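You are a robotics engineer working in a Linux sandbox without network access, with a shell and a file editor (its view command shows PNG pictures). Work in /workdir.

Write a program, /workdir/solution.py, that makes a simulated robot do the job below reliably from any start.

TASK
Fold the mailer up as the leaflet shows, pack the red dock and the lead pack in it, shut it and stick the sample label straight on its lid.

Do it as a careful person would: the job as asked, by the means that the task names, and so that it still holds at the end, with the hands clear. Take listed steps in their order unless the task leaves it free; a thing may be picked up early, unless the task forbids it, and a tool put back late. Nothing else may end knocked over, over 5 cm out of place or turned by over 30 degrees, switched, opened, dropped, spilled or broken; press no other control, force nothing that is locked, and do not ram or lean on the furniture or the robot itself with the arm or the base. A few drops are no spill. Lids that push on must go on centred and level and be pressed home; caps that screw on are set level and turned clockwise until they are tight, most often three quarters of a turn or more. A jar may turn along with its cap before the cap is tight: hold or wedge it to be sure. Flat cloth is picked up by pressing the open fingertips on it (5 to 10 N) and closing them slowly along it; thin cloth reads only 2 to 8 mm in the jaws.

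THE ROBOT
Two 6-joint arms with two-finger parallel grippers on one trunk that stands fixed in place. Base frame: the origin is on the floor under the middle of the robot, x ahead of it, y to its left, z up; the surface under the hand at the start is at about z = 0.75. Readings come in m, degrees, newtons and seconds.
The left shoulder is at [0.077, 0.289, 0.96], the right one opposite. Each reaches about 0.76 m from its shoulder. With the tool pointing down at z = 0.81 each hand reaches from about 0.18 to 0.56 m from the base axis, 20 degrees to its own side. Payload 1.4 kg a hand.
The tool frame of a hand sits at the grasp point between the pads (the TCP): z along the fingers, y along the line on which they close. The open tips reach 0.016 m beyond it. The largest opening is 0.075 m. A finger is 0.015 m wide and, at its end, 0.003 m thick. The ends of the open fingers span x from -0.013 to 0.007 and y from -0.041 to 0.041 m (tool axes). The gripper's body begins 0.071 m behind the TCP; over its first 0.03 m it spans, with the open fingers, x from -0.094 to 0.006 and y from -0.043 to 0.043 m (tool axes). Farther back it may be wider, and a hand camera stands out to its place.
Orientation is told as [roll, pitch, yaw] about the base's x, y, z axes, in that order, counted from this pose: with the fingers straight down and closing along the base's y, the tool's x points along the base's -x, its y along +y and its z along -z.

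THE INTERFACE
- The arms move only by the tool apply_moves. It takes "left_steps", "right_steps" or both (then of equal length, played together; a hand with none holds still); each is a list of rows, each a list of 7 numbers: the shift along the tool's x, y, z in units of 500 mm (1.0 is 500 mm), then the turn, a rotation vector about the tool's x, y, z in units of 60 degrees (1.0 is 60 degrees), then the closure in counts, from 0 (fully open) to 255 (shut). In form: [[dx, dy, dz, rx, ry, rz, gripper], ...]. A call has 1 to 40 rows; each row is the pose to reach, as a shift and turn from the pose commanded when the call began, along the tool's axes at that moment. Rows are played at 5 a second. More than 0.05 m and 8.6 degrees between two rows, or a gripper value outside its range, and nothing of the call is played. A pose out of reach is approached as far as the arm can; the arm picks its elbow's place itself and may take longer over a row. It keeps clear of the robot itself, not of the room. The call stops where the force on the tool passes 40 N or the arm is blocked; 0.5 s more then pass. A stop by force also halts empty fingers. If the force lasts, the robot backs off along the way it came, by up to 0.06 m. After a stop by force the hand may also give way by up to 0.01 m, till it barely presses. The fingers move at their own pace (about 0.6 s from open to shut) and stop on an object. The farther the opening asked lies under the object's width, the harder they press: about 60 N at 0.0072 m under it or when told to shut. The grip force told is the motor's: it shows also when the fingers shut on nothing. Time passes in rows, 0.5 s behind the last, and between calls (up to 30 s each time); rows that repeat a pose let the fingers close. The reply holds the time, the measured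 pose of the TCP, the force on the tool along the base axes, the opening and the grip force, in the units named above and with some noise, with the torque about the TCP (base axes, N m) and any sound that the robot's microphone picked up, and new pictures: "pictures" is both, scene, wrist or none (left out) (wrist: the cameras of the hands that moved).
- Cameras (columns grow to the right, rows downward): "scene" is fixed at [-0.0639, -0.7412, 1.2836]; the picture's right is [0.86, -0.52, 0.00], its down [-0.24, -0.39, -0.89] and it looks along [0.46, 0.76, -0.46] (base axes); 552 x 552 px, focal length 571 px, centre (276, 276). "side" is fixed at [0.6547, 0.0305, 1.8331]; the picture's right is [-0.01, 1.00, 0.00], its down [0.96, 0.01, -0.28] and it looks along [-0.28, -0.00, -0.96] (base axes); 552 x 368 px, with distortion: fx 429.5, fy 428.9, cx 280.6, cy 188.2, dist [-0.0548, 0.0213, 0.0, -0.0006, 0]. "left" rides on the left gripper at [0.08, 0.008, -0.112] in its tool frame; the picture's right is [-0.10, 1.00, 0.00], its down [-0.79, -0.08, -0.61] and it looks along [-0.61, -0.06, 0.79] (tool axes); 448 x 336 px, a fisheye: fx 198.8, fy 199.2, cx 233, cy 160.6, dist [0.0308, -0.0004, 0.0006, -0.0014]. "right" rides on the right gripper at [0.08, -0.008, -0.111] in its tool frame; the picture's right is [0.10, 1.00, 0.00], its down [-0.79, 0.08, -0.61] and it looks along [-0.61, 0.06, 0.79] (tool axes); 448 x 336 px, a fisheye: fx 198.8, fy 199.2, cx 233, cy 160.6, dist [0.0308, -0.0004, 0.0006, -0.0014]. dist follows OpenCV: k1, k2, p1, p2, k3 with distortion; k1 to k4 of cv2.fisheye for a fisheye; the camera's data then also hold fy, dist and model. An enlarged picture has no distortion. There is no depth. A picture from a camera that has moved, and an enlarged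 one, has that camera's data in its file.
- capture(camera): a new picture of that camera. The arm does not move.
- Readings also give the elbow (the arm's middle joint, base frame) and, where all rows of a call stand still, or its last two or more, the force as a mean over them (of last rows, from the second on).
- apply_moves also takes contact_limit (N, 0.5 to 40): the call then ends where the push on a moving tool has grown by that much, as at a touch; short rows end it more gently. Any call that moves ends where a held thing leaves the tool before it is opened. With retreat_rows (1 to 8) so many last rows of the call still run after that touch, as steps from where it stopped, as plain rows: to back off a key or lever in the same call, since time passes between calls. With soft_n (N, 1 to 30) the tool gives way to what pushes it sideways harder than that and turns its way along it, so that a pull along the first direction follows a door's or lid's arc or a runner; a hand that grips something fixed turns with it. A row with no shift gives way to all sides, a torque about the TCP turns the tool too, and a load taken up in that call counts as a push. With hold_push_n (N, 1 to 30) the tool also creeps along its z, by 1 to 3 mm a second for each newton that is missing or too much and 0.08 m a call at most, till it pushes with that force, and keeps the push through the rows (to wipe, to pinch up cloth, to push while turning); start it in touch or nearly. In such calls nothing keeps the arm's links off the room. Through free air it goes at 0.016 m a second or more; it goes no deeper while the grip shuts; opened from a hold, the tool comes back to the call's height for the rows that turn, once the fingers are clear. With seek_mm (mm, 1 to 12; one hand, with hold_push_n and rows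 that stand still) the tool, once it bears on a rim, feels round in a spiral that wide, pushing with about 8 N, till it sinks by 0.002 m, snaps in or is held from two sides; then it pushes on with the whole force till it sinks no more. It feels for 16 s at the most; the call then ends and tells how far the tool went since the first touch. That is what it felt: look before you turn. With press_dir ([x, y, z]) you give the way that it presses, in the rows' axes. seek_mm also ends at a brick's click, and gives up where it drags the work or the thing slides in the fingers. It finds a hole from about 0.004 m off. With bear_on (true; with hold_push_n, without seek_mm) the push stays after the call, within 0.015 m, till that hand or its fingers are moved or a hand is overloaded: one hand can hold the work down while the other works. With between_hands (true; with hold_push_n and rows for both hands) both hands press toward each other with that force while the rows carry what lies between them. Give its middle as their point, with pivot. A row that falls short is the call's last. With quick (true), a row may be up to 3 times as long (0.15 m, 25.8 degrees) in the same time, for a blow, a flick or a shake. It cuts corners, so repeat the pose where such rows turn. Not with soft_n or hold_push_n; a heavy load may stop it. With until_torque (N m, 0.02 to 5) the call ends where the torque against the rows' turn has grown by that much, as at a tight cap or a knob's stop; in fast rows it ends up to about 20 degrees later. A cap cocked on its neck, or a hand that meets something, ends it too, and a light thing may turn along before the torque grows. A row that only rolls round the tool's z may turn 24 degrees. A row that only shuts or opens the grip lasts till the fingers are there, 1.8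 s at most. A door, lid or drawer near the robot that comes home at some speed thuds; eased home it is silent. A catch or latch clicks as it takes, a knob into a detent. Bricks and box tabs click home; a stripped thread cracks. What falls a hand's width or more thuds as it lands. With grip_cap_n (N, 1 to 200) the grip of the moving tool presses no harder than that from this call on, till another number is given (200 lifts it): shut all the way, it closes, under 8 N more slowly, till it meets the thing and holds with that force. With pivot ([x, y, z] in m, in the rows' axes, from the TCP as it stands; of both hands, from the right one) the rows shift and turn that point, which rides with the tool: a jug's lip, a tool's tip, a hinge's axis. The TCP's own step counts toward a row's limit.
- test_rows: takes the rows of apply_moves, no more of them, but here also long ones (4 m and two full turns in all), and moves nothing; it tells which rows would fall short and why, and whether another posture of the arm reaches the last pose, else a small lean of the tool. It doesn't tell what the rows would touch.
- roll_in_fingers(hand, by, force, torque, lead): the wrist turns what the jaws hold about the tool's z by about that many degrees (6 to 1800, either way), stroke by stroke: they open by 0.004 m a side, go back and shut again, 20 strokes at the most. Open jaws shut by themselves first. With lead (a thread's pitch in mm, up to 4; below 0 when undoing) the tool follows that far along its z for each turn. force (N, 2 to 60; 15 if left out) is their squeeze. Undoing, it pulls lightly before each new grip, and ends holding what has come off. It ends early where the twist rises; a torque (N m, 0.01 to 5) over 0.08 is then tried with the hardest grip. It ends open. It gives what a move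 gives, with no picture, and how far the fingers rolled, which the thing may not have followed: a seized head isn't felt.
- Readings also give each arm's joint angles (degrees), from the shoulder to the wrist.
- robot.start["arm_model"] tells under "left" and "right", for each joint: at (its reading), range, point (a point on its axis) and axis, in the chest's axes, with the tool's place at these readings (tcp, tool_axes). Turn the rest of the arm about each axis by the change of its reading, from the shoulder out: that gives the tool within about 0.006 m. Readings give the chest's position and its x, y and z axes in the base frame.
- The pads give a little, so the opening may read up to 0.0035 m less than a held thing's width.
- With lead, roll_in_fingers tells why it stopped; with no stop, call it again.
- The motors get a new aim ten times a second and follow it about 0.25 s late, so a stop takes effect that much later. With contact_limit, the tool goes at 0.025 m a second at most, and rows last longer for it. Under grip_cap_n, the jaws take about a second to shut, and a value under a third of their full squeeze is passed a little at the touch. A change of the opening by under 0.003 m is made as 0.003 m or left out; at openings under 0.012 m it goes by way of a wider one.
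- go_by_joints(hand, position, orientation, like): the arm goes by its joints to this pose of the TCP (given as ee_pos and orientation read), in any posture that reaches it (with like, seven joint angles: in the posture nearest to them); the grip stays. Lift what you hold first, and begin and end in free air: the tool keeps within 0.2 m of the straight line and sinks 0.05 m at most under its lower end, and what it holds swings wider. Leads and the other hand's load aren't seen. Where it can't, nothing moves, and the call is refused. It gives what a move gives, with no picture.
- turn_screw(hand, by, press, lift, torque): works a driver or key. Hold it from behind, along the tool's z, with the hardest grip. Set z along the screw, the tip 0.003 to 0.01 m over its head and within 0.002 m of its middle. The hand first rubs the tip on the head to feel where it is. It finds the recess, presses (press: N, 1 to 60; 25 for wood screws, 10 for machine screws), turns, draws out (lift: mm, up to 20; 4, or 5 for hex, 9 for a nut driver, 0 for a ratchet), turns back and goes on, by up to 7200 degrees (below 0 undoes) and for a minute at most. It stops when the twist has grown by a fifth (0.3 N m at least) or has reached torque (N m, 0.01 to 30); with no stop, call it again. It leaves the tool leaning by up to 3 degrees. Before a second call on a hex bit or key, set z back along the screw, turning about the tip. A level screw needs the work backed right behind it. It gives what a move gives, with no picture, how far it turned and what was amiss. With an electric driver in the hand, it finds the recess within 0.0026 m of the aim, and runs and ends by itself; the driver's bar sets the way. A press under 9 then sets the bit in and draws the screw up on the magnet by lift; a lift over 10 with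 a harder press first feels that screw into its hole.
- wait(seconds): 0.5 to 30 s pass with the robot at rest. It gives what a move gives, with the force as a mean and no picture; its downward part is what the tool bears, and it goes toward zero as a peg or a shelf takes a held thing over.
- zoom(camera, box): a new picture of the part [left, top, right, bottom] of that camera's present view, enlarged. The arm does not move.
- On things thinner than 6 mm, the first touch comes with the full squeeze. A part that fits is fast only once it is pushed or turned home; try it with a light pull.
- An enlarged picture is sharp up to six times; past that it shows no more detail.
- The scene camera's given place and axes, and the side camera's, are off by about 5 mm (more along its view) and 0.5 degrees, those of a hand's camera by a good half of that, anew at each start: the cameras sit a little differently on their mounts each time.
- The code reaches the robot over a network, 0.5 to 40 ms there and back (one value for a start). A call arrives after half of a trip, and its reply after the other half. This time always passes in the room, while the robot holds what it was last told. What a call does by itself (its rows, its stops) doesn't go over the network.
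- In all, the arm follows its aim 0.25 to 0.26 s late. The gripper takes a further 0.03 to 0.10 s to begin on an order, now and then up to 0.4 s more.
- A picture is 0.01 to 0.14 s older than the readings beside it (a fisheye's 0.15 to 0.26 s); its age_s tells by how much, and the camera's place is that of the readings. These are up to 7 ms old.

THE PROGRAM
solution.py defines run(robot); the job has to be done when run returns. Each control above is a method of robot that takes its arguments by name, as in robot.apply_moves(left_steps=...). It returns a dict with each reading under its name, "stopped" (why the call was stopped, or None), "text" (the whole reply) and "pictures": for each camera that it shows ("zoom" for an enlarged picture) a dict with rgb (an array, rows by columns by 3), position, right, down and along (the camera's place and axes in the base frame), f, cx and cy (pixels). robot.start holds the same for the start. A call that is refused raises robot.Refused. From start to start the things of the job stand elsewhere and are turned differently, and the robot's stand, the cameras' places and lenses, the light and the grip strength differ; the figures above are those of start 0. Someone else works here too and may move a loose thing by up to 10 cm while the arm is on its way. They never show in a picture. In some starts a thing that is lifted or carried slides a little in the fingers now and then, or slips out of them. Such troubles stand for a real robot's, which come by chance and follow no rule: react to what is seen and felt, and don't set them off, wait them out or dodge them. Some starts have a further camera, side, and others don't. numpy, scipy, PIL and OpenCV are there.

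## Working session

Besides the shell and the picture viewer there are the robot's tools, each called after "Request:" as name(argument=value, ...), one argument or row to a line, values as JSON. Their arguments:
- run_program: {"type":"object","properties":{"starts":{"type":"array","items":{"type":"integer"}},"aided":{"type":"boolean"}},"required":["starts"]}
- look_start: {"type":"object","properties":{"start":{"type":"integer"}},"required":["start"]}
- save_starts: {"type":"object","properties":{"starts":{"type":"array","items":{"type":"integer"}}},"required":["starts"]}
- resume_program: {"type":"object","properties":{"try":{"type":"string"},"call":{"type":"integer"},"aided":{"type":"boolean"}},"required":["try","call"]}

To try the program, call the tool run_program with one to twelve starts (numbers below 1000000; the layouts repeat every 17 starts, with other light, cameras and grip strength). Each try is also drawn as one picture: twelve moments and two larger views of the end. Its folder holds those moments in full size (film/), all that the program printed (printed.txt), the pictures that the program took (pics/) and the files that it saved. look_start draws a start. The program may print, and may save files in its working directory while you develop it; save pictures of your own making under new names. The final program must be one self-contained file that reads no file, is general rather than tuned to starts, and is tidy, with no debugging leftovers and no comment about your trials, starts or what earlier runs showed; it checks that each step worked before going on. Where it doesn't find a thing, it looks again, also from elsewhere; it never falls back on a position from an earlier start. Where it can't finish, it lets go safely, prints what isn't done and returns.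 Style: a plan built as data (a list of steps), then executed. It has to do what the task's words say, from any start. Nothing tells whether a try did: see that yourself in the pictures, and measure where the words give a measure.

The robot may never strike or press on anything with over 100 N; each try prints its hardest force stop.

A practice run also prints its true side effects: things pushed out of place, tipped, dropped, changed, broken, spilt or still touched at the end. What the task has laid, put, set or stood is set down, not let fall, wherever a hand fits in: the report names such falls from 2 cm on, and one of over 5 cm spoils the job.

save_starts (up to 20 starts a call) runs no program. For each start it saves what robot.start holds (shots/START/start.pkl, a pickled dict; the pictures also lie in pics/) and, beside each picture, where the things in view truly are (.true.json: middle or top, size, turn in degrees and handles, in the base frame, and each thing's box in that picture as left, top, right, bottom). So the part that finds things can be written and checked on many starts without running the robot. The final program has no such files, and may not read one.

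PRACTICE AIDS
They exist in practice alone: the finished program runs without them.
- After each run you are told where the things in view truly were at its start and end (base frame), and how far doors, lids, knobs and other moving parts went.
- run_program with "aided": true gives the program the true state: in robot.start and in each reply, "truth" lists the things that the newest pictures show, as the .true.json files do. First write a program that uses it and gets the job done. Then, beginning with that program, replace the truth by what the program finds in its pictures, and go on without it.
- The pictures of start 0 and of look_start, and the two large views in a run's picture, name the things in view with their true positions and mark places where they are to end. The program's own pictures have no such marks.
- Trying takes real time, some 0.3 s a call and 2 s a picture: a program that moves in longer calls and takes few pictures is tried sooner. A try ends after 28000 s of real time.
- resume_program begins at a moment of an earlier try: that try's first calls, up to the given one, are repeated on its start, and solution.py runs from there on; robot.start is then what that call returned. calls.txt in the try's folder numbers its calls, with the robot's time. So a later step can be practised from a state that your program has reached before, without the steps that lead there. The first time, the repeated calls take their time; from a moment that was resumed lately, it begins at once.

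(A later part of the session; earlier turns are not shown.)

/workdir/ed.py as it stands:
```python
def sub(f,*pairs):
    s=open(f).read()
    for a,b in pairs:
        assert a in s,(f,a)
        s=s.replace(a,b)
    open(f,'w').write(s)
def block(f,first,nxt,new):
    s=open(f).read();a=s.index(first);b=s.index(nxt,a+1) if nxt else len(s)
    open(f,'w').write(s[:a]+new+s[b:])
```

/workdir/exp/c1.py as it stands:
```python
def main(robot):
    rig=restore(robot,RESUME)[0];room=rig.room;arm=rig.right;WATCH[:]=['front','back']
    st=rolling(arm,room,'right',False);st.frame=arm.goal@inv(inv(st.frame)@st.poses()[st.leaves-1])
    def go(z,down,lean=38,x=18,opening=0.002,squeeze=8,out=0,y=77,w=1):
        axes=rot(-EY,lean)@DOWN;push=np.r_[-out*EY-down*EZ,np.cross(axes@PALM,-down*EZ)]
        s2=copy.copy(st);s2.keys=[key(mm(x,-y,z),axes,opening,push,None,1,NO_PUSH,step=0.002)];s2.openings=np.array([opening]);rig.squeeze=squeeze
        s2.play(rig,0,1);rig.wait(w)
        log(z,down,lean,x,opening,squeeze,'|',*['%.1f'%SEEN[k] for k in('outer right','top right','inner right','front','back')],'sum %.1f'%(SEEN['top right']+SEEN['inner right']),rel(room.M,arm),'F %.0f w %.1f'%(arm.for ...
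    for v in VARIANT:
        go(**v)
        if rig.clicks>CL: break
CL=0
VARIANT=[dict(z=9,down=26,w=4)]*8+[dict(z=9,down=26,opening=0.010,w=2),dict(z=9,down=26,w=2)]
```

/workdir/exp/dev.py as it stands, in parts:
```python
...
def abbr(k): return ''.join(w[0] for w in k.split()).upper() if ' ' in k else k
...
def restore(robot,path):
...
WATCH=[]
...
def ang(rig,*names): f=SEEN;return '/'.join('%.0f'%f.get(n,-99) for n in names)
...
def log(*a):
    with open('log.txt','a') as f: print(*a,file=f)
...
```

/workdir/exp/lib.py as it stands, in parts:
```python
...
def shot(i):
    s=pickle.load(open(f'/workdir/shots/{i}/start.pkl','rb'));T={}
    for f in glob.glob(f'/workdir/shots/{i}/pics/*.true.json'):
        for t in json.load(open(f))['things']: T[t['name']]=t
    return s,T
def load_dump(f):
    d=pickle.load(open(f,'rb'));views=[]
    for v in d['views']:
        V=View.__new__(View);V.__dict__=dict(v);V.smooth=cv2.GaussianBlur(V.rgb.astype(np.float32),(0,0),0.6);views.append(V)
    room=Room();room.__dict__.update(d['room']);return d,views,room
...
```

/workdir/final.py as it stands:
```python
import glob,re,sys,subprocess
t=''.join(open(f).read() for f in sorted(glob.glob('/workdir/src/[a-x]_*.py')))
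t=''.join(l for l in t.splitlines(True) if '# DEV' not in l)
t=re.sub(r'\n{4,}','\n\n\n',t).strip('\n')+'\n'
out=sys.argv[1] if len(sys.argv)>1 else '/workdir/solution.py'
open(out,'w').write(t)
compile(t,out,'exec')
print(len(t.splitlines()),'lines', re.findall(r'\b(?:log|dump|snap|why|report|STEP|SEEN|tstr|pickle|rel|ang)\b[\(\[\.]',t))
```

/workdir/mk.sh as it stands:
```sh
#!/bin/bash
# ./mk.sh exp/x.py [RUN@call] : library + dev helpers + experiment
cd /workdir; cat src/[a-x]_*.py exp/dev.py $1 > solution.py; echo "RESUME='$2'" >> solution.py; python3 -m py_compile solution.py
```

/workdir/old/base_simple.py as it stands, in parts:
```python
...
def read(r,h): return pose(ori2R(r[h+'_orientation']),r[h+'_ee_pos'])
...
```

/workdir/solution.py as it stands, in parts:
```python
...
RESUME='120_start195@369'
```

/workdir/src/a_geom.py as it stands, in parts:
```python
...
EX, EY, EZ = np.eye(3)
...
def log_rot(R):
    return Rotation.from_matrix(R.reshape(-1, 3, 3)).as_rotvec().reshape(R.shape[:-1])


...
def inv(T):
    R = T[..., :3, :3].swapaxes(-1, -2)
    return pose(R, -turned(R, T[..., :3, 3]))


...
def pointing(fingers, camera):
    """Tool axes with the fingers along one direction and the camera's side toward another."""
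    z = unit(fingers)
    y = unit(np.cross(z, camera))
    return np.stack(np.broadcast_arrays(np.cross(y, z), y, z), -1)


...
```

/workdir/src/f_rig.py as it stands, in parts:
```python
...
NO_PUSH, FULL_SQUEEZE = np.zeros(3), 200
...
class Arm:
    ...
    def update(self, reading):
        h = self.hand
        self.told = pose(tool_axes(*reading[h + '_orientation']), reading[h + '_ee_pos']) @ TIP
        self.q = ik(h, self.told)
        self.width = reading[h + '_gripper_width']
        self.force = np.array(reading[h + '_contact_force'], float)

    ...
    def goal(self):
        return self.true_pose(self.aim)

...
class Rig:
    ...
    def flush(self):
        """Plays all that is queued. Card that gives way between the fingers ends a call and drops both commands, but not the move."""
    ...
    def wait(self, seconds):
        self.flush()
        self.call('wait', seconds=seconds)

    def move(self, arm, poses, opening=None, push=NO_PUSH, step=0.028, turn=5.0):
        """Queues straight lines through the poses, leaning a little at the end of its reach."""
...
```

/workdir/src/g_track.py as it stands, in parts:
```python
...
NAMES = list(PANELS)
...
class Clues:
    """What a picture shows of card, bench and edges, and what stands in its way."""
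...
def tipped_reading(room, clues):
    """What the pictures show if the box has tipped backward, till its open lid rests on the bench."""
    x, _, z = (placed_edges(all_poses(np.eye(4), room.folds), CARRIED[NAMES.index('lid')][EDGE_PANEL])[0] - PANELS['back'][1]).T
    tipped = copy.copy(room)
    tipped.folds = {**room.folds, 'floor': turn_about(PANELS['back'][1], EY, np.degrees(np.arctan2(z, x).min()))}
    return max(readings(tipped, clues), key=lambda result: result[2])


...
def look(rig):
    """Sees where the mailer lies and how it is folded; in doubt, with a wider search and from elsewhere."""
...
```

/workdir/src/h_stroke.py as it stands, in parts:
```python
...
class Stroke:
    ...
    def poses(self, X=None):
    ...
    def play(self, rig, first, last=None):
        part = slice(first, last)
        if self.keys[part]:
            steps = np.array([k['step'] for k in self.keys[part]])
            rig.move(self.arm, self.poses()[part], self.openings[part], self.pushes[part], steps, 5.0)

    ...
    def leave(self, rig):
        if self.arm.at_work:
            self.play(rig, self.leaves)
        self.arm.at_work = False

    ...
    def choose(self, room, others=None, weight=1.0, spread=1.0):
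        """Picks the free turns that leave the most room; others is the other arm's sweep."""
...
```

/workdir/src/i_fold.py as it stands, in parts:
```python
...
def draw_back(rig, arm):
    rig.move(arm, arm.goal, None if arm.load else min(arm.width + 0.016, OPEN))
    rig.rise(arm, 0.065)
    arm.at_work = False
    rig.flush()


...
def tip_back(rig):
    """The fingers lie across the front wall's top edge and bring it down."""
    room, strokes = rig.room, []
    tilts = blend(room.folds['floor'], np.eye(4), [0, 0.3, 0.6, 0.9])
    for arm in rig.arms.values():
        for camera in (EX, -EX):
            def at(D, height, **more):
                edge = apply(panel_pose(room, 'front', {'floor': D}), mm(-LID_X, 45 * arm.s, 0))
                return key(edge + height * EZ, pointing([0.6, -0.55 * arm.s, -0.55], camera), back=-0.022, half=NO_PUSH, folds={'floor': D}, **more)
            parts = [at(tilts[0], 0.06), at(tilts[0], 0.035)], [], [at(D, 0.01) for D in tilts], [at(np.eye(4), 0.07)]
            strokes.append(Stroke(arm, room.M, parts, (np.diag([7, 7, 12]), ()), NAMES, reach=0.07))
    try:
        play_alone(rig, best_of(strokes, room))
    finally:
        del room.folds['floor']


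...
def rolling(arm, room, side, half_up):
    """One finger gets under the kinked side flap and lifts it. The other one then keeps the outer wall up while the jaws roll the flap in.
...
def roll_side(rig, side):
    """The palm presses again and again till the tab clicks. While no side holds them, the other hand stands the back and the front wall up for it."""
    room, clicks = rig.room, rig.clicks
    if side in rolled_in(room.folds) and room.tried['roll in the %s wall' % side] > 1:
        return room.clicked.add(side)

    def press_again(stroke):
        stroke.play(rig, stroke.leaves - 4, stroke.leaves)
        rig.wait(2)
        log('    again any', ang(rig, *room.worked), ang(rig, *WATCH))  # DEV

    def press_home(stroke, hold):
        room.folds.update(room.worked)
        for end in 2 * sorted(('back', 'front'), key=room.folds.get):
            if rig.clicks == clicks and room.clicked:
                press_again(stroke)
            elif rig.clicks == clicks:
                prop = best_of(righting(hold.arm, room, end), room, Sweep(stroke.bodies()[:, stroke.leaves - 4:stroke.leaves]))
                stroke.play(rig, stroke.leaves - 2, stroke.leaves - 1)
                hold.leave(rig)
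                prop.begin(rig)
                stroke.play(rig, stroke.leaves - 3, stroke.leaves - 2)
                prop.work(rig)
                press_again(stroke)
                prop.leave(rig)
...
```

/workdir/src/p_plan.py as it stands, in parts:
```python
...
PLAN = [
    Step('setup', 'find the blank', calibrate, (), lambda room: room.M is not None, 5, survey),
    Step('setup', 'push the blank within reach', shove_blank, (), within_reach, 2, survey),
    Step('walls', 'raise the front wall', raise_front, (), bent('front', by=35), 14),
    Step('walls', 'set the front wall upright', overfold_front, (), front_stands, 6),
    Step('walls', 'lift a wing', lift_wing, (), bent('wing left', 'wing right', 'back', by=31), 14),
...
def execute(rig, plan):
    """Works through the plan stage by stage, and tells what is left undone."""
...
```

Request:
resume_program(
  try="120_start195",
  call=369,
  aided=true,
)

```text
start 195: the program ran to its end; ended at 658 s after 14 calls; force stops 0; side effects: sample box is still touched; sample box right side is still touched; sample box right inner is still touched; sample box right roll is still touched; picture: runs/122_start195/film.png
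truly, at the start (base frame, m): mailer middle [0.282, -0.112, 0.751], turned -110.0 degrees; red dock middle [0.356, -0.444, 0.778], turned 68.0 degrees; mailer inside top [0.285, -0.113, 0.752], turned -110.0 degrees; lead pack middle [0.272, -0.404, 0.764], turned 62.0 degrees; sample label middle [0.439, 0.224, 0.825], turned -112.0 degrees; mailer left front ear middle [0.239, 0.011, 0.751], turned to -0.0 degrees (shut 90.0, open 0.0); mailer left outer wall middle [0.32, -0.005, 0.751], turned to -0.0 degrees (shut 90.0, open 0.0); mailer left wall top middle [0.331, 0.027, 0.751], turned to -0.0 degrees (shut 90.0, open 0.0); mailer right inner wall middle [0.221, -0.282, 0.751], turned to -0.0 degrees (shut 90.0, open 0.0); mailer left inner wall middle [0.342, 0.059, 0.751], turned to -0.0 degrees (shut 90.0, open 0.0); sample tray middle [0.315, -0.424, 0.756], turned 65.0 degrees; mailer right wall top middle [0.232, -0.25, 0.751], turned to -0.0 degrees (shut 90.0, open 0.0); mailer front wall middle [0.204, -0.084, 0.751], turned to 0.0 degrees (shut 90.0, open 0.0); mailer right back ear middle [0.324, -0.234, 0.751], turned to 0.0 degrees (shut 90.0, open 0.0); mailer right outer wall middle [0.244, -0.218, 0.751], turned to -0.0 degrees (shut 90.0, open 0.0); mailer left back ear middle [0.392, -0.044, 0.751], turned to 0.0 degrees (shut 90.0, open 0.0)
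truly, at the end (base frame, m): mailer middle [0.383, -0.049, 0.751], turned -79.0 degrees; red dock middle [0.356, -0.444, 0.778], turned 68.0 degrees; lead pack middle [0.272, -0.404, 0.764], turned 62.0 degrees; sample label middle [0.439, 0.224, 0.825], turned -112.0 degrees; mailer right outer wall middle [0.399, -0.129, 0.783], turned to 89.6 degrees (shut 90.0, open 0.0); mailer right inner wall middle [0.398, -0.124, 0.784], turned to 91.5 degrees (shut 90.0, open 0.0); mailer right back ear middle [0.43, -0.12, 0.784], turned to 89.4 degrees (shut 90.0, open 0.0); mailer right front ear middle [0.368, -0.132, 0.783], turned to 89.4 degrees (shut 90.0, open 0.0); mailer right wall top middle [0.398, -0.126, 0.815], turned to 88.9 degrees (shut 90.0, open 0.0); mailer left back ear middle [0.4, 0.035, 0.784], turned to 88.0 degrees (shut 90.0, open 0.0); mailer left front ear middle [0.338, 0.022, 0.783], turned to 89.3 degrees (shut 90.0, open 0.0); mailer back wall middle [0.437, -0.039, 0.783], turned to 83.3 degrees (shut 90.0, open 0.0); mailer front wall middle [0.331, -0.059, 0.782], turned to 85.2 degrees (shut 90.0, open 0.0); mailer left outer wall middle [0.362, 0.062, 0.751], turned to 0.5 degrees (shut 90.0, open 0.0); mailer left wall top middle [0.355, 0.096, 0.752], turned to 0.0 degrees (shut 90.0, open 0.0); mailer right lid wing middle [0.493, -0.121, 0.853], turned to 38.6 degrees (shut 90.0, open 0.0)
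truly, parts that move: mailer left front ear turns from 90 (shut) to 0 (open) degrees: -0 at the start, -0 to 89.3 on the way, 89.3 at the end; mailer left outer wall turns from 90 (shut) to 0 (open) degrees: -0 at the start, -0 to 0.5 on the way, 0.5 at the end; mailer left wall top turns from 90 (shut) to 0 (open) degrees: -0 at the start, -0 to -0 on the way, 0 at the end; mailer right inner wall turns from 90 (shut) to 0 (open) degrees: -0 at the start, -0 to 123.9 on the way, 91.5 at the end; mailer left inner wall turns from 90 (shut) to 0 (open) degrees: -0 at the start, -0 to -0 on the way, -0 at the end; mailer right wall top turns from 90 (shut) to 0 (open) degrees: -0 at the start, -0 to 88.9 on the way, 88.9 at the end; mailer front wall turns from 90 (shut) to 0 (open) degrees: 0 at the start, 0 to 85.2 on the way, 85.2 at the end; mailer right back ear turns from 90 (shut) to 0 (open) degrees: 0 at the start, 0 to 90 on the way, 89.4 at the end
```

```bash
cd /workdir; cat $(ls -dt runs/* | head -1)/log.txt | cut -c1-200
```

```text
9 26 38 18 0.002 8 | 90.2 59.3 120.5 84.9 80.5 sum 179.8 [  8.1 -77.9  -1.7] F 26 w 6.1
9 26 38 18 0.002 8 | 90.0 63.6 116.4 84.9 81.1 sum 180.0 [  8.1 -77.9  -1.9] F 25 w 6.1
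9 26 38 18 0.002 8 | 89.9 67.0 113.0 84.9 81.5 sum 180.0 [  8.2 -77.9  -2. ] F 24 w 6.1
9 26 38 18 0.002 8 | 89.8 73.1 107.2 84.9 81.8 sum 180.3 [  8.3 -77.9  -2.1] F 24 w 6.1
9 26 38 18 0.002 8 | 89.6 79.1 101.3 84.9 82.2 sum 180.4 [  8.5 -78.   -2.1] F 24 w 6.5
9 26 38 18 0.002 8 | 89.6 84.7 95.8 84.9 82.7 sum 180.5 [  8.8 -77.7  -2.1] F 23 w 6.5
   ! 383 heard: click
9 26 38 18 0.002 8 | 89.6 88.9 91.5 85.2 83.3 sum 180.4 [  9.  -77.7  -2.1] F 24 w 6.5
```

```bash
cd /workdir && sed -i '$d' exp/c1.py && cat >> exp/c1.py <<'E'
VARIANT=[dict(z=9,down=26,opening=0.010,w=3),dict(z=9,down=26,opening=0.010,w=3),dict(z=9,down=26,w=3),dict(z=9,down=26,w=3),dict(z=9,down=26,w=3),dict(z=9,down=26,w=3)]
E
./mk.sh exp/c1.py 120_start195@369
```

```text
(no output)
```

Request:
resume_program(
  try="120_start195",
  call=369,
  aided=true,
)

```text
start 195: the program ran to its end; ended at 645 s after 10 calls; force stops 0; side effects: sample box is still touched; sample box right side is still touched; sample box right inner is still touched; sample box right roll is still touched; picture: runs/123_start195/film.png
truly, at the start (base frame, m): mailer middle [0.282, -0.112, 0.751], turned -110.0 degrees; red dock middle [0.356, -0.444, 0.778], turned 68.0 degrees; mailer inside top [0.285, -0.113, 0.752], turned -110.0 degrees; lead pack middle [0.272, -0.404, 0.764], turned 62.0 degrees; sample label middle [0.439, 0.224, 0.825], turned -112.0 degrees; mailer left front ear middle [0.239, 0.011, 0.751], turned to -0.0 degrees (shut 90.0, open 0.0); mailer left outer wall middle [0.32, -0.005, 0.751], turned to -0.0 degrees (shut 90.0, open 0.0); mailer left wall top middle [0.331, 0.027, 0.751], turned to -0.0 degrees (shut 90.0, open 0.0); mailer right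 inner wall middle [0.221, -0.282, 0.751], turned to -0.0 degrees (shut 90.0, open 0.0); mailer left inner wall middle [0.342, 0.059, 0.751], turned to -0.0 degrees (shut 90.0, open 0.0); sample tray middle [0.315, -0.424, 0.756], turned 65.0 degrees; mailer right wall top middle [0.232, -0.25, 0.751], turned to -0.0 degrees (shut 90.0, open 0.0); mailer front wall middle [0.204, -0.084, 0.751], turned to 0.0 degrees (shut 90.0, open 0.0); mailer right back ear middle [0.324, -0.234, 0.751], turned to 0.0 degrees (shut 90.0, open 0.0); mailer right outer wall middle [0.244, -0.218, 0.751], turned to -0.0 degrees (shut 90.0, open 0.0); mailer left back ear middle [0.392, -0.044, 0.751], turned to 0.0 degrees (shut 90.0, open 0.0)
truly, at the end (base frame, m): mailer middle [0.383, -0.049, 0.751], turned -79.0 degrees; red dock middle [0.356, -0.444, 0.778], turned 68.0 degrees; lead pack middle [0.272, -0.404, 0.764], turned 62.0 degrees; sample label middle [0.439, 0.224, 0.825], turned -112.0 degrees; mailer right outer wall middle [0.399, -0.128, 0.783], turned to 90.0 degrees (shut 90.0, open 0.0); mailer right inner wall middle [0.398, -0.124, 0.784], turned to 91.3 degrees (shut 90.0, open 0.0); mailer right back ear middle [0.43, -0.12, 0.784], turned to 89.8 degrees (shut 90.0, open 0.0); mailer right front ear middle [0.369, -0.132, 0.782], turned to 89.5 degrees (shut 90.0, open 0.0); mailer left back ear middle [0.4, 0.035, 0.784], turned to 88.1 degrees (shut 90.0, open 0.0); mailer left front ear middle [0.339, 0.023, 0.782], turned to 89.3 degrees (shut 90.0, open 0.0); mailer back wall middle [0.437, -0.039, 0.783], turned to 83.3 degrees (shut 90.0, open 0.0); mailer front wall middle [0.332, -0.059, 0.783], turned to 87.8 degrees (shut 90.0, open 0.0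); mailer left outer wall middle [0.362, 0.062, 0.751], turned to 0.5 degrees (shut 90.0, open 0.0); mailer left wall top middle [0.355, 0.096, 0.752], turned to 0.0 degrees (shut 90.0, open 0.0); mailer right lid wing middle [0.493, -0.121, 0.853], turned to 38.6 degrees (shut 90.0, open 0.0); mailer lid middle [0.483, -0.03, 0.84], turned to -52.1 degrees (shut 90.0, open 0.0)
truly, parts that move: mailer left front ear turns from 90 (shut) to 0 (open) degrees: -0 at the start, -0 to 89.3 on the way, 89.3 at the end; mailer left outer wall turns from 90 (shut) to 0 (open) degrees: -0 at the start, -0 to 0.5 on the way, 0.5 at the end; mailer left wall top turns from 90 (shut) to 0 (open) degrees: -0 at the start, -0 to -0 on the way, 0 at the end; mailer right inner wall turns from 90 (shut) to 0 (open) degrees: -0 at the start, -0 to 123.9 on the way, 91.3 at the end; mailer left inner wall turns from 90 (shut) to 0 (open) degrees: -0 at the start, -0 to -0 on the way, -0 at the end; mailer right wall top turns from 90 (shut) to 0 (open) degrees: -0 at the start, -0 to 89.1 on the way, 89.1 at the end; mailer front wall turns from 90 (shut) to 0 (open) degrees: 0 at the start, 0 to 87.8 on the way, 87.8 at the end; mailer right back ear turns from 90 (shut) to 0 (open) degrees: 0 at the start, 0 to 90 on the way, 89.8 at the end
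```

```bash
cd /workdir; cat $(ls -dt runs/* | head -1)/log.txt | cut -c1-200
```

```text
9 26 38 18 0.01 8 | 89.8 64.8 113.0 84.9 80.2 sum 177.8 [  9.6 -76.2   1.4] F 22 w 9.1
9 26 38 18 0.01 8 | 89.7 68.1 109.9 84.9 80.6 sum 178.0 [  9.6 -76.3   1.2] F 22 w 8.7
9 26 38 18 0.002 8 | 89.7 77.4 102.9 84.9 81.5 sum 180.3 [  9.1 -77.   -1.8] F 24 w 6.5
9 26 38 18 0.002 8 | 89.8 85.3 95.1 84.9 82.5 sum 180.4 [  9.2 -77.4  -1.9] F 24 w 6.5
   ! 379 heard: click
9 26 38 18 0.002 8 | 90.0 89.1 91.3 87.8 83.3 sum 180.4 [  9.3 -77.7  -1.9] F 23 w 6.1
```

```bash
cd /workdir && cat > /tmp/e1.py <<'E'
from ed import *
sub('src/i_fold.py',
('''"""The palm presses again and again till the tab clicks. While no side holds them, the other hand stands the back and the front wall up for it."""''',
'''"""Under the palm's steady press the wall creeps home till its tab clicks.

    If it does not, it is pressed anew; while no side holds them, the other hand stands the back and the front wall up for that."""'''),
('''    def press_again(stroke):
        stroke.play(rig, stroke.leaves - 4, stroke.leaves)
        rig.wait(2)
        log('    again any', ang(rig, *room.worked), ang(rig, *WATCH))  # DEV
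''','''    def bear_on():
        for _ in range(15):
            if rig.clicks == clicks:
                rig.wait(4)
                log('    again any', ang(rig, *room.worked), ang(rig, *WATCH))  # DEV

    def press_again(stroke):
        stroke.play(rig, stroke.leaves - 4, stroke.leaves)
        bear_on()
'''),
('''        for end in 2 * sorted(('back', 'front'), key=room.folds.get):''','''        bear_on()
        for end in sorted(('back', 'front'), key=room.folds.get):'''),
('''        for camera in (EX, -EX):
            def at(D, height, **more):''','''        for camera, ahead, aside in ((EX, 0.6, 0.55), (-EX, 0.6, 0.55), (EX, 0.35, 0.7), (-EX, 0.35, 0.7), (-EX, 0.45, 0.2)):
            def at(D, height, **more):'''),
('''pointing([0.6, -0.55 * arm.s, -0.55], camera), back=-0.022''','''pointing([ahead, -aside * arm.s, -0.55], camera), back=-0.022'''),
('''(np.diag([7, 7, 12]), ()), NAMES, reach=0.07))
''','''(np.diag([7, 7, 12]), ()), NAMES, reach=0.07))
'''))
E
PYTHONPATH=. python3 /tmp/e1.py; cat > /tmp/t3.py <<'E'
exec(open('/workdir/exp/lib.py').read())
class R: start=shot(3)[0];Refused=Exception
f=sorted(glob.glob('/workdir/runs/120_start195/look_*.pkl'))[-4];print(f)
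n=int(f[-7:-4]);A=pickle.load(open('/workdir/runs/120_start195/auto.pkl','rb'));n=max(k for k in A if k<=n);print(n)
rig,_=restore(R,'120_start195@%d'%n);room=rig.room
d,views,_=load_dump(f);clues=[Clues(v,d['balls'],room.things.values()) for v in views]
M,F,q=tipped_reading(room,clues);print(q,{abbr(k):round(v) for k,v in F.items() if k!='floor'},d['seen'],np.degrees(log_rot(F['floor'][:3,:3])));room.M,room.folds=M,F
def best_of(strokes,room):
    for s in strokes: s.choose(room);print(s.arm.hand,round(s.tight,2),round(s.cost,2),s.x.round(1))
play_alone=lambda *a:0
tip_back(rig)
E
python3 /tmp/t3.py
```

```text
/workdir/runs/120_start195/look_404.pkl
401
0.5225 {'front': 83, 'back': 77, 'lid': -52, 'tuck': 0, 'FEL': 88, 'BEL': 86, 'WL': 0, 'OL': 0, 'TL': 0, 'IL': 0, 'FER': 97, 'BER': 89, 'WR': 38, 'OR': 51, 'TR': 30, 'IR': 87} {'back ear right': 84.5, 'top right': 40.4, 'inner right': 68.9, 'outer right': 51.3, 'wing right': 38.2, 'back': 78.6, 'front ear right': 89.1, 'lid': -52.1, 'front': 80.7, 'back ear left': 87.8, 'outer left': 0.7, 'top left': 0.7, 'front ear left': 89.0, 'inner left': 0.6, 'wing left': 0.1, 'tuck': 0.0} [ 0.    41.657  0.   ]
left 2.53 7.77 [ 0.2  1.3 -3.3]
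left 2.34 6.33 [ 0.9  2.4 -2.5]
left 1.49 3.0 [-0.5  2.1 -1.9]
left 0.93 1.26 [ 1.2  2.6 -1.9]
left 2.51 7.14 [ 1.2  3.  -1.7]
right 2.28 6.98 [-1.7  3.3  0.7]
right 1.75 3.59 [-0.8  1.7  2.3]
right 1.6 3.43 [ 0.2  2.5 -0.1]
right 0.11 0.24 [0.  1.6 2.2]
right 1.62 3.43 [0.5 2.7 3.6]
```

```bash
cd /workdir && cat > /tmp/e1.py <<'E'
from ed import *
sub('src/i_fold.py',
('''        for camera, ahead, aside in ((EX, 0.6, 0.55), (-EX, 0.6, 0.55), (EX, 0.35, 0.7), (-EX, 0.35, 0.7), (-EX, 0.45, 0.2)):''',
'''        for camera, ahead, aside in ((EX, 0.6, 0.55), (-EX, 0.6, 0.55), (-EX, 0.4, 0.7), (EZ - EX, 0.45, 0.7), (-EX, -0.35, 0.7), (EZ - EX, -0.35, 0.7)):'''),
('''(np.diag([7, 7, 12]), ()), NAMES, reach=0.07))
''','''(np.diag([7, 7, 12]) * [1, ahead ** 2 / 0.36, ahead ** 2 / 0.36], ()), NAMES, reach=0.07))
'''))
E
PYTHONPATH=. python3 /tmp/e1.py; sed -i 's/s.x.round(1))$/s.x.round(1),s.tightness(s.x[None],room)[:,0].round(1))/' /tmp/t3.py; python3 /tmp/t3.py | tail -12
```

```text
left 2.53 7.77 [ 0.2  1.3 -3.3] [1.6 1.6 1.6 1.4 1.2 2.2 2.5]
left 2.34 6.33 [ 0.9  2.4 -2.5] [0.  0.  0.  0.  1.2 2.3 2. ]
left 2.4 6.54 [ 0.1  1.6 -2.2] [0.  0.  0.  0.1 1.3 2.4 2.3]
left 0.46 0.45 [ 0.5  1.8 -2. ] [0.  0.  0.  0.  0.2 0.5 0.5]
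left 0.04 0.01 [ 0.4 -0.2  0.3] [0. 0. 0. 0. 0. 0. 0.]
left 0.13 0.12 [ 1.1 -0.6  1.3] [0.  0.  0.  0.  0.  0.1 0. ]
right 2.35 7.23 [0.4 2.3 1.3] [2.4 2.4 2.4 2.2 2.  2.  2.3]
right 1.56 3.02 [-0.3  2.3  2.7] [0.  0.  0.  0.  0.5 1.6 1.5]
right 1.44 2.73 [-0.3  2.5  3.2] [0.  0.  0.  0.  0.3 1.4 1.3]
right 0.15 0.09 [-0.7  1.1  0.8] [0.  0.  0.1 0.  0.  0.2 0. ]
right 0.08 0.08 [-0.9 -0.7 -1.1] [0.  0.  0.  0.  0.  0.1 0. ]
right 0.81 1.01 [-2.4 -2.3  0.2] [0.  0.  0.  0.  0.  0.8 0. ]
```

```bash
cd /workdir && cat > /tmp/e1.py <<'E'
from ed import *
sub('src/i_fold.py',
('''(-EX, 0.4, 0.7), (EZ - EX, 0.45, 0.7), (-EX, -0.35, 0.7), (EZ - EX, -0.35, 0.7)):''','''(EZ - EX, 0.45, 0.7), (-EX, -0.4, 0.7)):'''),
('''(np.diag([7, 7, 12]) * [1, ahead ** 2 / 0.36, ahead ** 2 / 0.36], ())''','''(np.diag([7, 20 * ahead ** 2, 33 * ahead ** 2]), ())'''))
E
PYTHONPATH=. python3 /tmp/e1.py; cat > exp/c2.py <<'E'
def main(robot):
    rig=restore(robot,RESUME)[0];room=rig.room;arm=rig.right;WATCH[:]=['front','back']
    st=rolling(arm,room,'right',False);st.frame=arm.goal@inv(inv(st.frame)@st.poses()[st.leaves-1])
    rig.move(rig.left,rig.left.goal);draw_back(rig,rig.left);st.leave(rig);rig.flush();rig.squeeze=FULL_SQUEEZE
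    room.folds.update(zip(room.worked, (50, 30, 72)));room.righted.clear();room.tried['roll in the right wall']+=1
    TMAX[0]=900
    look(rig)
    names=[s.name for s in PLAN]
    execute(rig,PLAN[2:names.index('roll in the right wall')+1])
E
./mk.sh exp/c2.py 120_start195@369
```

```text
(no output)
```

Request:
resume_program(
  try="120_start195",
  call=369,
  aided=true,
)

```text
start 195: the program ran to its end; ended at 832 s after 100 calls; force stops 0; side effects: none; picture: runs/124_start195/film.png
truly, at the start (base frame, m): mailer middle [0.282, -0.112, 0.751], turned -110.0 degrees; red dock middle [0.356, -0.444, 0.778], turned 68.0 degrees; mailer inside top [0.285, -0.113, 0.752], turned -110.0 degrees; lead pack middle [0.272, -0.404, 0.764], turned 62.0 degrees; sample label middle [0.439, 0.224, 0.825], turned -112.0 degrees; mailer left front ear middle [0.239, 0.011, 0.751], turned to -0.0 degrees (shut 90.0, open 0.0); mailer left outer wall middle [0.32, -0.005, 0.751], turned to -0.0 degrees (shut 90.0, open 0.0); mailer left wall top middle [0.331, 0.027, 0.751], turned to -0.0 degrees (shut 90.0, open 0.0); mailer right inner wall middle [0.221, -0.282, 0.751], turned to -0.0 degrees (shut 90.0, open 0.0); mailer left inner wall middle [0.342, 0.059, 0.751], turned to -0.0 degrees (shut 90.0, open 0.0); sample tray middle [0.315, -0.424, 0.756], turned 65.0 degrees; mailer right wall top middle [0.232, -0.25, 0.751], turned to -0.0 degrees (shut 90.0, open 0.0); mailer front wall middle [0.204, -0.084, 0.751], turned to 0.0 degrees (shut 90.0, open 0.0); mailer right back ear middle [0.324, -0.234, 0.751], turned to 0.0 degrees (shut 90.0, open 0.0); mailer right outer wall middle [0.244, -0.218, 0.751], turned to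 -0.0 degrees (shut 90.0, open 0.0); mailer left back ear middle [0.392, -0.044, 0.751], turned to 0.0 degrees (shut 90.0, open 0.0)
truly, at the end (base frame, m): mailer middle [0.385, -0.086, 0.751], turned -69.0 degrees; red dock middle [0.356, -0.444, 0.778], turned 68.0 degrees; mailer inside top [0.388, -0.085, 0.752], turned -69.0 degrees; lead pack middle [0.272, -0.404, 0.764], turned 62.0 degrees; sample label middle [0.439, 0.224, 0.825], turned -112.0 degrees; mailer left lid wing middle [0.44, 0.038, 0.843], turned to 0.0 degrees (shut 90.0, open 0.0); mailer right wall top middle [0.412, -0.16, 0.815], turned to 87.4 degrees (shut 90.0, open 0.0); mailer right front ear middle [0.384, -0.17, 0.782], turned to 89.4 degrees (shut 90.0, open 0.0); mailer left back ear middle [0.385, -0.003, 0.782], turned to 90.7 degrees (shut 90.0, open 0.0); mailer left inner wall middle [0.321, 0.083, 0.753], turned to 1.0 degrees (shut 90.0, open 0.0); mailer left wall top middle [0.333, 0.052, 0.751], turned to 0.9 degrees (shut 90.0, open 0.0); mailer right outer wall middle [0.413, -0.162, 0.783], turned to 89.6 degrees (shut 90.0, open 0.0); mailer right inner wall middle [0.411, -0.157, 0.784], turned to 92.0 degrees (shut 90.0, open 0.0); mailer left front ear middle [0.329, -0.023, 0.782], turned to 89.6 degrees (shut 90.0, open 0.0); mailer left outer wall middle [0.345, 0.02, 0.751], turned to 0.3 degrees (shut 90.0, open 0.0); mailer right lid wing middle [0.499, -0.141, 0.855], turned to 37.7 degrees (shut 90.0, open 0.0)
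truly, parts that move: mailer left front ear turns from 90 (shut) to 0 (open) degrees: -0 at the start, -0 to 154 on the way, 89.6 at the end; mailer left outer wall turns from 90 (shut) to 0 (open) degrees: -0 at the start, -0 to 2.3 on the way, 0.3 at the end; mailer left wall top turns from 90 (shut) to 0 (open) degrees: -0 at the start, -0 to 1 on the way, 0.9 at the end; mailer right inner wall turns from 90 (shut) to 0 (open) degrees: -0 at the start, -0 to 127.6 on the way, 92 at the end; mailer left inner wall turns from 90 (shut) to 0 (open) degrees: -0 at the start, -0 to 1.1 on the way, 1 at the end; mailer right wall top turns from 90 (shut) to 0 (open) degrees: -0 at the start, -0 to 88.5 on the way, 87.4 at the end; mailer front wall turns from 90 (shut) to 0 (open) degrees: 0 at the start, 0 to 90.7 on the way, 87.6 at the end; mailer right back ear turns from 90 (shut) to 0 (open) degrees: 0 at the start, 0 to 92.9 on the way, 89.4 at the end
```

```bash
cd /workdir; cat $(ls -dt runs/* | head -1)/log.txt | cut -c1-160
```

```text
TIPPED 0.5
   plan right 0.0 [0. 0. 0.]
   near 0.39 [-0.3 -0.6  0.2] [-0.3 -0.1  0.2]
     2 @379 [ 1.  1. -0.] [] -99 [] 80/74 w 0 0
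     3 @380 [ 1. -1.  2.] [] -99 [] 80/72 w 0 0
     4 @381 [ 1. -0.  2.] [] -99 [] 80/72 w 0 0
     5 @382 [2. 0. 1.] [] -99 [] 80/73 w 0 0
== @387 t652 q0.77/1 back=74 BEL=71 BER=88 front=80 FEL=73 FER=88 IL=4(1) IR=75 lid=-53 OR=42 TR=32 WR=39 M 372 -95 19
## fold in the left back ear
   plan left 0 0.01 [-0.6 -0.1  0.2 -0.7 -0.   0.4] 0.01 [ 0.1  0.1 -0.3 -0.1  0.8]
   near 0.61 [-0.2  1.  -0.3] [ 0.4 -0.5 -0.5]
     3 @391 [ 1.  5. -0.] [0.] 100 [92] 80/73 w 0 0
     4 @392 [ 1.  3. -2.] [-0.6] 119 [112] 80/73 w 0 0
     5 @393 [ 5. -8.  5.] [-0.8] 120 [132] 80/73 w 0 0
     6 @394 [ 1. -3.  1.] [0.3] 151 [152] 80/68 w 0 0
== @401 t682 q0.79/1 back=67 BEL=91 BER=86 front=81 FEL=73 FER=87 IL=3 IR=77(72) lid=-53 OR=41 TR=28(32) WR=38 M 371 -95 19
## fold in the left front ear
   plan left 0 0.0 [-0.6  0.4 -0.5 -0.6 -0.6 -0.3] 0.07 [ 0.1  0.1 -0.5  0.1  0.2]
   near 0.71 [-0.1  1.4 -0.1] [ 0.2  0.1 -0.8]
     3 @405 [-1. -0.  0.] [0.] 92 [93] 80/66 w 0 0
     4 @406 [-0. -1.  1.] [0.] 110 [112] 80/66 w 0 0
     5 @407 [-1.  0. -1.] [0.4] 130 [132] 80/66 w 0 0
     6 @408 [ 0.  3. -2.] [0.5] 152 [152] 78/66 w 0 0
== @415 t711 q0.80/1 back=67 BEL=91 BER=85 front=78 FEL=93 FER=87 IL=3 IR=78(72) lid=-53 OR=40 TR=28(32) WR=37 M 371 -95 19
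## straighten the front wall
   plan left 0.0 [0. 0. 0.]
   near 0.71 [ 0.5 -1.1 -0.6] [ 0.  -0.1 -0.5]
     2 @419 [-1. -5.  2.] [] 90 [92] 90/66 w 0 0
== @425 t734 q0.78/1 back=66 BEL=91 BER=84(88) front=86(91?) FEL=94 FER=86 IL=3 IR=80(72) lid=-53 OR=41 TR=26(32) WR=38 M 371 -94 19
## straighten the back wall
   plan left 0.0 [0. 0. 0.]
   near 0.71 [-0.1 -0.8  2.2] [-0.5  0.1 -0.6]
     2 @429 [ 6. -2.  2.] [] 85 [92] 85/85 w 0 0
== @435 t758 q0.77/1 back=78(86?) BEL=91 BER=85(88) front=85 FEL=94 FER=86 IL=3 IR=82(72) lid=-53 OR=41 TR=22(32) WR=38 M 371 -94 19
## roll in the right wall
   plan right 0 0.22 [0. 0. 0.] 0.21 [-0.6  0.7  1.2  1.  -1.3]
   near 0.75 [ 0.2 -0.9  0.1] [ 0.9 -0.6 -0.2]
     2 @439 [ 2. -3.  2.] [0.] 56/32/73 [56, 12, 93] 85/77 w 58 58
     3 @440 [ 3. -3.  2.] [-0.5] 72/32/72 [70, 12, 93] 85/77 w 58 58
     4 @441 [ 3. -2.  2.] [-1.] 83/32/72 [82, 12, 93] 85/77 w 58 58
     5 @442 [ 2. -1.  2.] [-1.4] 88/32/72 [88, 12, 93] 85/77 w 58 58
     6 @443 [ 1. -0.  2.] [-1.6] 87/32/72 [88, 12, 93] 85/77 w 58 58
     7 @444 [ 2. -1.  2.] [-0.] 90/32/72 [90, 12, 61] 85/77 w 58 58
     8 @445 [ 4. -2.  2.] [0.5] 91/32/72 [90, 12, 79] 85/77 w 52 52
     9 @446 [ 5. -2.  2.] [1.] 91/35/83 [90, 12, 100] 85/77 w 46 46
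     10 @447 [ 6. -1.  2.] [1.5] 91/42/102 [90, 12, 125] 85/77 w 35 36
     11 @448 [ 5. -2.  0.] [1.9] 90/45/116 [90, 32, 125] 85/77 w 25 26
     12 @449 [ 4. -4.  1.] [2.] 90/52/128 [90, 55, 125] 85/77 w 5 2
     13 @450 [ 6.  0. -0.] [] 90/54/126 [90, 90, 90] 85/77 w 6 2
     14 @451 [ 6. -0. -2.] [] 90/54/126 [90, 90, 90] 85/78 w 6 2
     15 @452 [ 6. -2.  2.] [] 90/51/127 [90, 90, 90] 85/78 w 8 2
     16 @453 [13. -1. 10.] [] 90/51/127 [90, 90, 90] 85/78 w 8 2
    again any 90/56/123 85/80
    again any 90/60/120 85/80
    again any 90/65/115 85/81
    again any 90/68/112 85/82
    again any 90/77/103 85/82
    again any 90/83/97 85/83
    again any 90/86/94 85/83
    again any 90/88/92 85/83
   ! 463 heard: click
    again any 90/88/92 87/87
== @469 t832 q0.75/1 back=90(87?) BEL=91 BER=90 front=90 FEL=88 FER=90 IL=3 IR=90 lid=-55(-52?) OR=90 TR=90(87) WR=39 M 373 -97 19
```

```bash
cd /workdir && cp -r src old/src_125 && python3 final.py && python3 unused.py solution.py; wc -l solution.py; grep -n -i -E "DEV|debug|trial|start [0-9]|TODO|pickle|open\(" solution.py | head -20
```

```text
2816 lines ['log(', 'log(', 'log(']
unused global run 2811
attrs never read []
undefined set()
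longest 170
2816 solution.py
```

```bash
cd /workdir && cat src/p_plan.py | grep -v '# DEV'
```

```text
# ---------------------------------------------------------------- the plan
# A step is tried till what its check has seen shows it done. Within a stage, a step that has come undone is done again.
Step = namedtuple('Step', 'stage name act arguments done tries check', defaults=[look])


def within_reach(room):
    return from_shoulders(room.M) < 0.65 + 0.015 * room.tried['push the blank within reach']


def bent(*names, by):
    return lambda room: max(room.folds[name] for name in names) > by


def ears_begun(room, end):
    return max(room.folds[end + ' ear ' + side] for side in SIDE) > 25


def front_stands(room):
    return room.folds['front'] > (68 if room.folds['back'] > 20 else 78) or ears_begun(room, 'front')


def back_stands(room):
    return room.folds['back'] > 66 or ears_begun(room, 'back')


def folded_in(end, side):
    """An ear that stands out over its flap holds it down, unless the walls can still give way."""
    def done(room):
        least = 83 if room.clicked and room.tried['fold in the %s %s ear' % (side, end)] < 5 else 76
        return room.folds['%s ear %s' % (end, side)] > (least if room.folds['outer ' + side] < 20 else 60)
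    return done


def kinked(side):
    return lambda room: room.folds['top ' + side] + room.folds['inner ' + side] > 14


def upright(end):
    """Less is asked of a wall after each time that it was straightened."""
    return lambda room: room.folds[end] > 85 - 8 * room.righted[end] ** 2 or room.clicked


def locked(side):
    return lambda room: side in room.clicked


def placed(purpose):
    return lambda room: purpose.__name__ in room.placed or room.carried >= 3


def packed(name):
    return lambda room: name in room.packed


PLAN = [
    Step('setup', 'find the blank', calibrate, (), lambda room: room.M is not None, 5, survey),
    Step('setup', 'push the blank within reach', shove_blank, (), within_reach, 2, survey),
    Step('walls', 'raise the front wall', raise_front, (), bent('front', by=35), 14),
    Step('walls', 'set the front wall upright', overfold_front, (), front_stands, 6),
    Step('walls', 'lift a wing', lift_wing, (), bent('wing left', 'wing right', 'back', by=31), 14),
    Step('walls', 'raise the back wall', raise_back, (), back_stands, 7),
    *[Step('walls', 'fold in the %s %s ear' % (side, end), fold_ear, (end, side), folded_in(end, side), 9) for end in ('back', 'front') for side in SIDE],
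    *[step for side in ('right', 'left') for step in (
        Step('walls', 'kink the %s flap' % side, kink_side, (side,), kinked(side), 10),
        *[Step('walls', 'straighten the %s wall' % end, right_wall, (end,), upright(end), 20) for end in ('front', 'back')],
        Step('walls', 'roll in the %s wall' % side, roll_side, (side,), locked(side), 7))],
    Step('flaps', 'bend the tuck', bend_tuck, (), bent('tuck', by=50), 4),
    *[step for side in SIDE for step in (
        Step('flaps', 'bend the %s wing' % side, bend_wing, (side,), bent('wing ' + side, by=30), 4),
        Step('flaps', 'crease the %s wing' % side, crease_wing, (side,), bent('wing ' + side, by=84), 4))],
    Step('placing', 'place the mailer for packing', place_mailer, (to_pack,), placed(to_pack), 3),
    *[Step('packing', 'pack the ' + name, pack, (name,), packed(name), 6, look_inside) for name in LOADS],
    *[Step('packing', 'crease the %s wing anew' % side, crease_wing, (side,), bent('wing ' + side, by=84), 3) for side in SIDE],
    Step('placing anew', 'place the mailer for the label', place_mailer, (to_finish,), placed(to_finish), 3),
    Step('lid', 'stand the lid up', stand_lid, (), bent('lid', by=-8), 3),
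    Step('lid', 'shut the lid', shut_lid, (), bent('lid', by=84), 3, look_at_lid),
    Step('label', 'stick the label on', stick_label, (), lambda room: room.label is not None, 4, look_at_label),
    Step('label', 'press the label down', press_label, (), lambda room: room.pressed and room.folds['lid'] > 86, 3, look_at_label),
]


def let_go(rig):
    """Draws both hands back from whatever they work on."""
    for arm in rig.arms.values():
        if arm.at_work:
            with contextlib.suppress(Trouble):
                draw_back(rig, arm)


def attempt(rig, step):
    """One try at a step, and its check. Moving the mailer to make room for it does not count as a try."""
    room, carried = rig.room, rig.room.carried
    if room.tried[step.name] >= step.tries:
        raise Trouble('no try to %s worked' % step.name)
    try:
        step.act(rig, *step.arguments)
    except Trouble as trouble:
        print('While trying to %s: %s.' % (step.name, trouble))
        let_go(rig)
    room.tried[step.name] += room.carried <= carried
    step.check(rig)
    if room.carried > carried and len(room.clicked) < 2:
        survey(rig)


def execute(rig, plan):
    """Works through the plan stage by stage, and tells what is left undone."""
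    for stage in dict.fromkeys(step.stage for step in plan):
        rig.room.carried = 0
        while step := next((step for step in plan if step.stage == stage and not step.done(rig.room)), None):
            try:
                attempt(rig, step)
            except Trouble as trouble:
                return print('Stopped: %s. Not done: %s.' % (trouble, ', '.join(later.name for later in plan[plan.index(step):])))


def clear_hands(rig):
    """Puts down what a hand still holds, and takes both hands away."""
    let_go(rig)
    for arm in rig.arms.values():
        with contextlib.suppress(Trouble):
            if carrier(rig, 'label') is arm:
                return_label(rig, arm)
            elif arm.load:
                set_down(rig, putting_aside(arm, rig.room).choose(rig.room))
    for arm in rig.arms.values():
        with contextlib.suppress(Trouble):
            rig.travel(arm, home_pose(arm))
            rig.flush()


def run(robot):
    rig = Rig(robot)
    try:
        execute(rig, PLAN)
    finally:
        clear_hands(rig)
```

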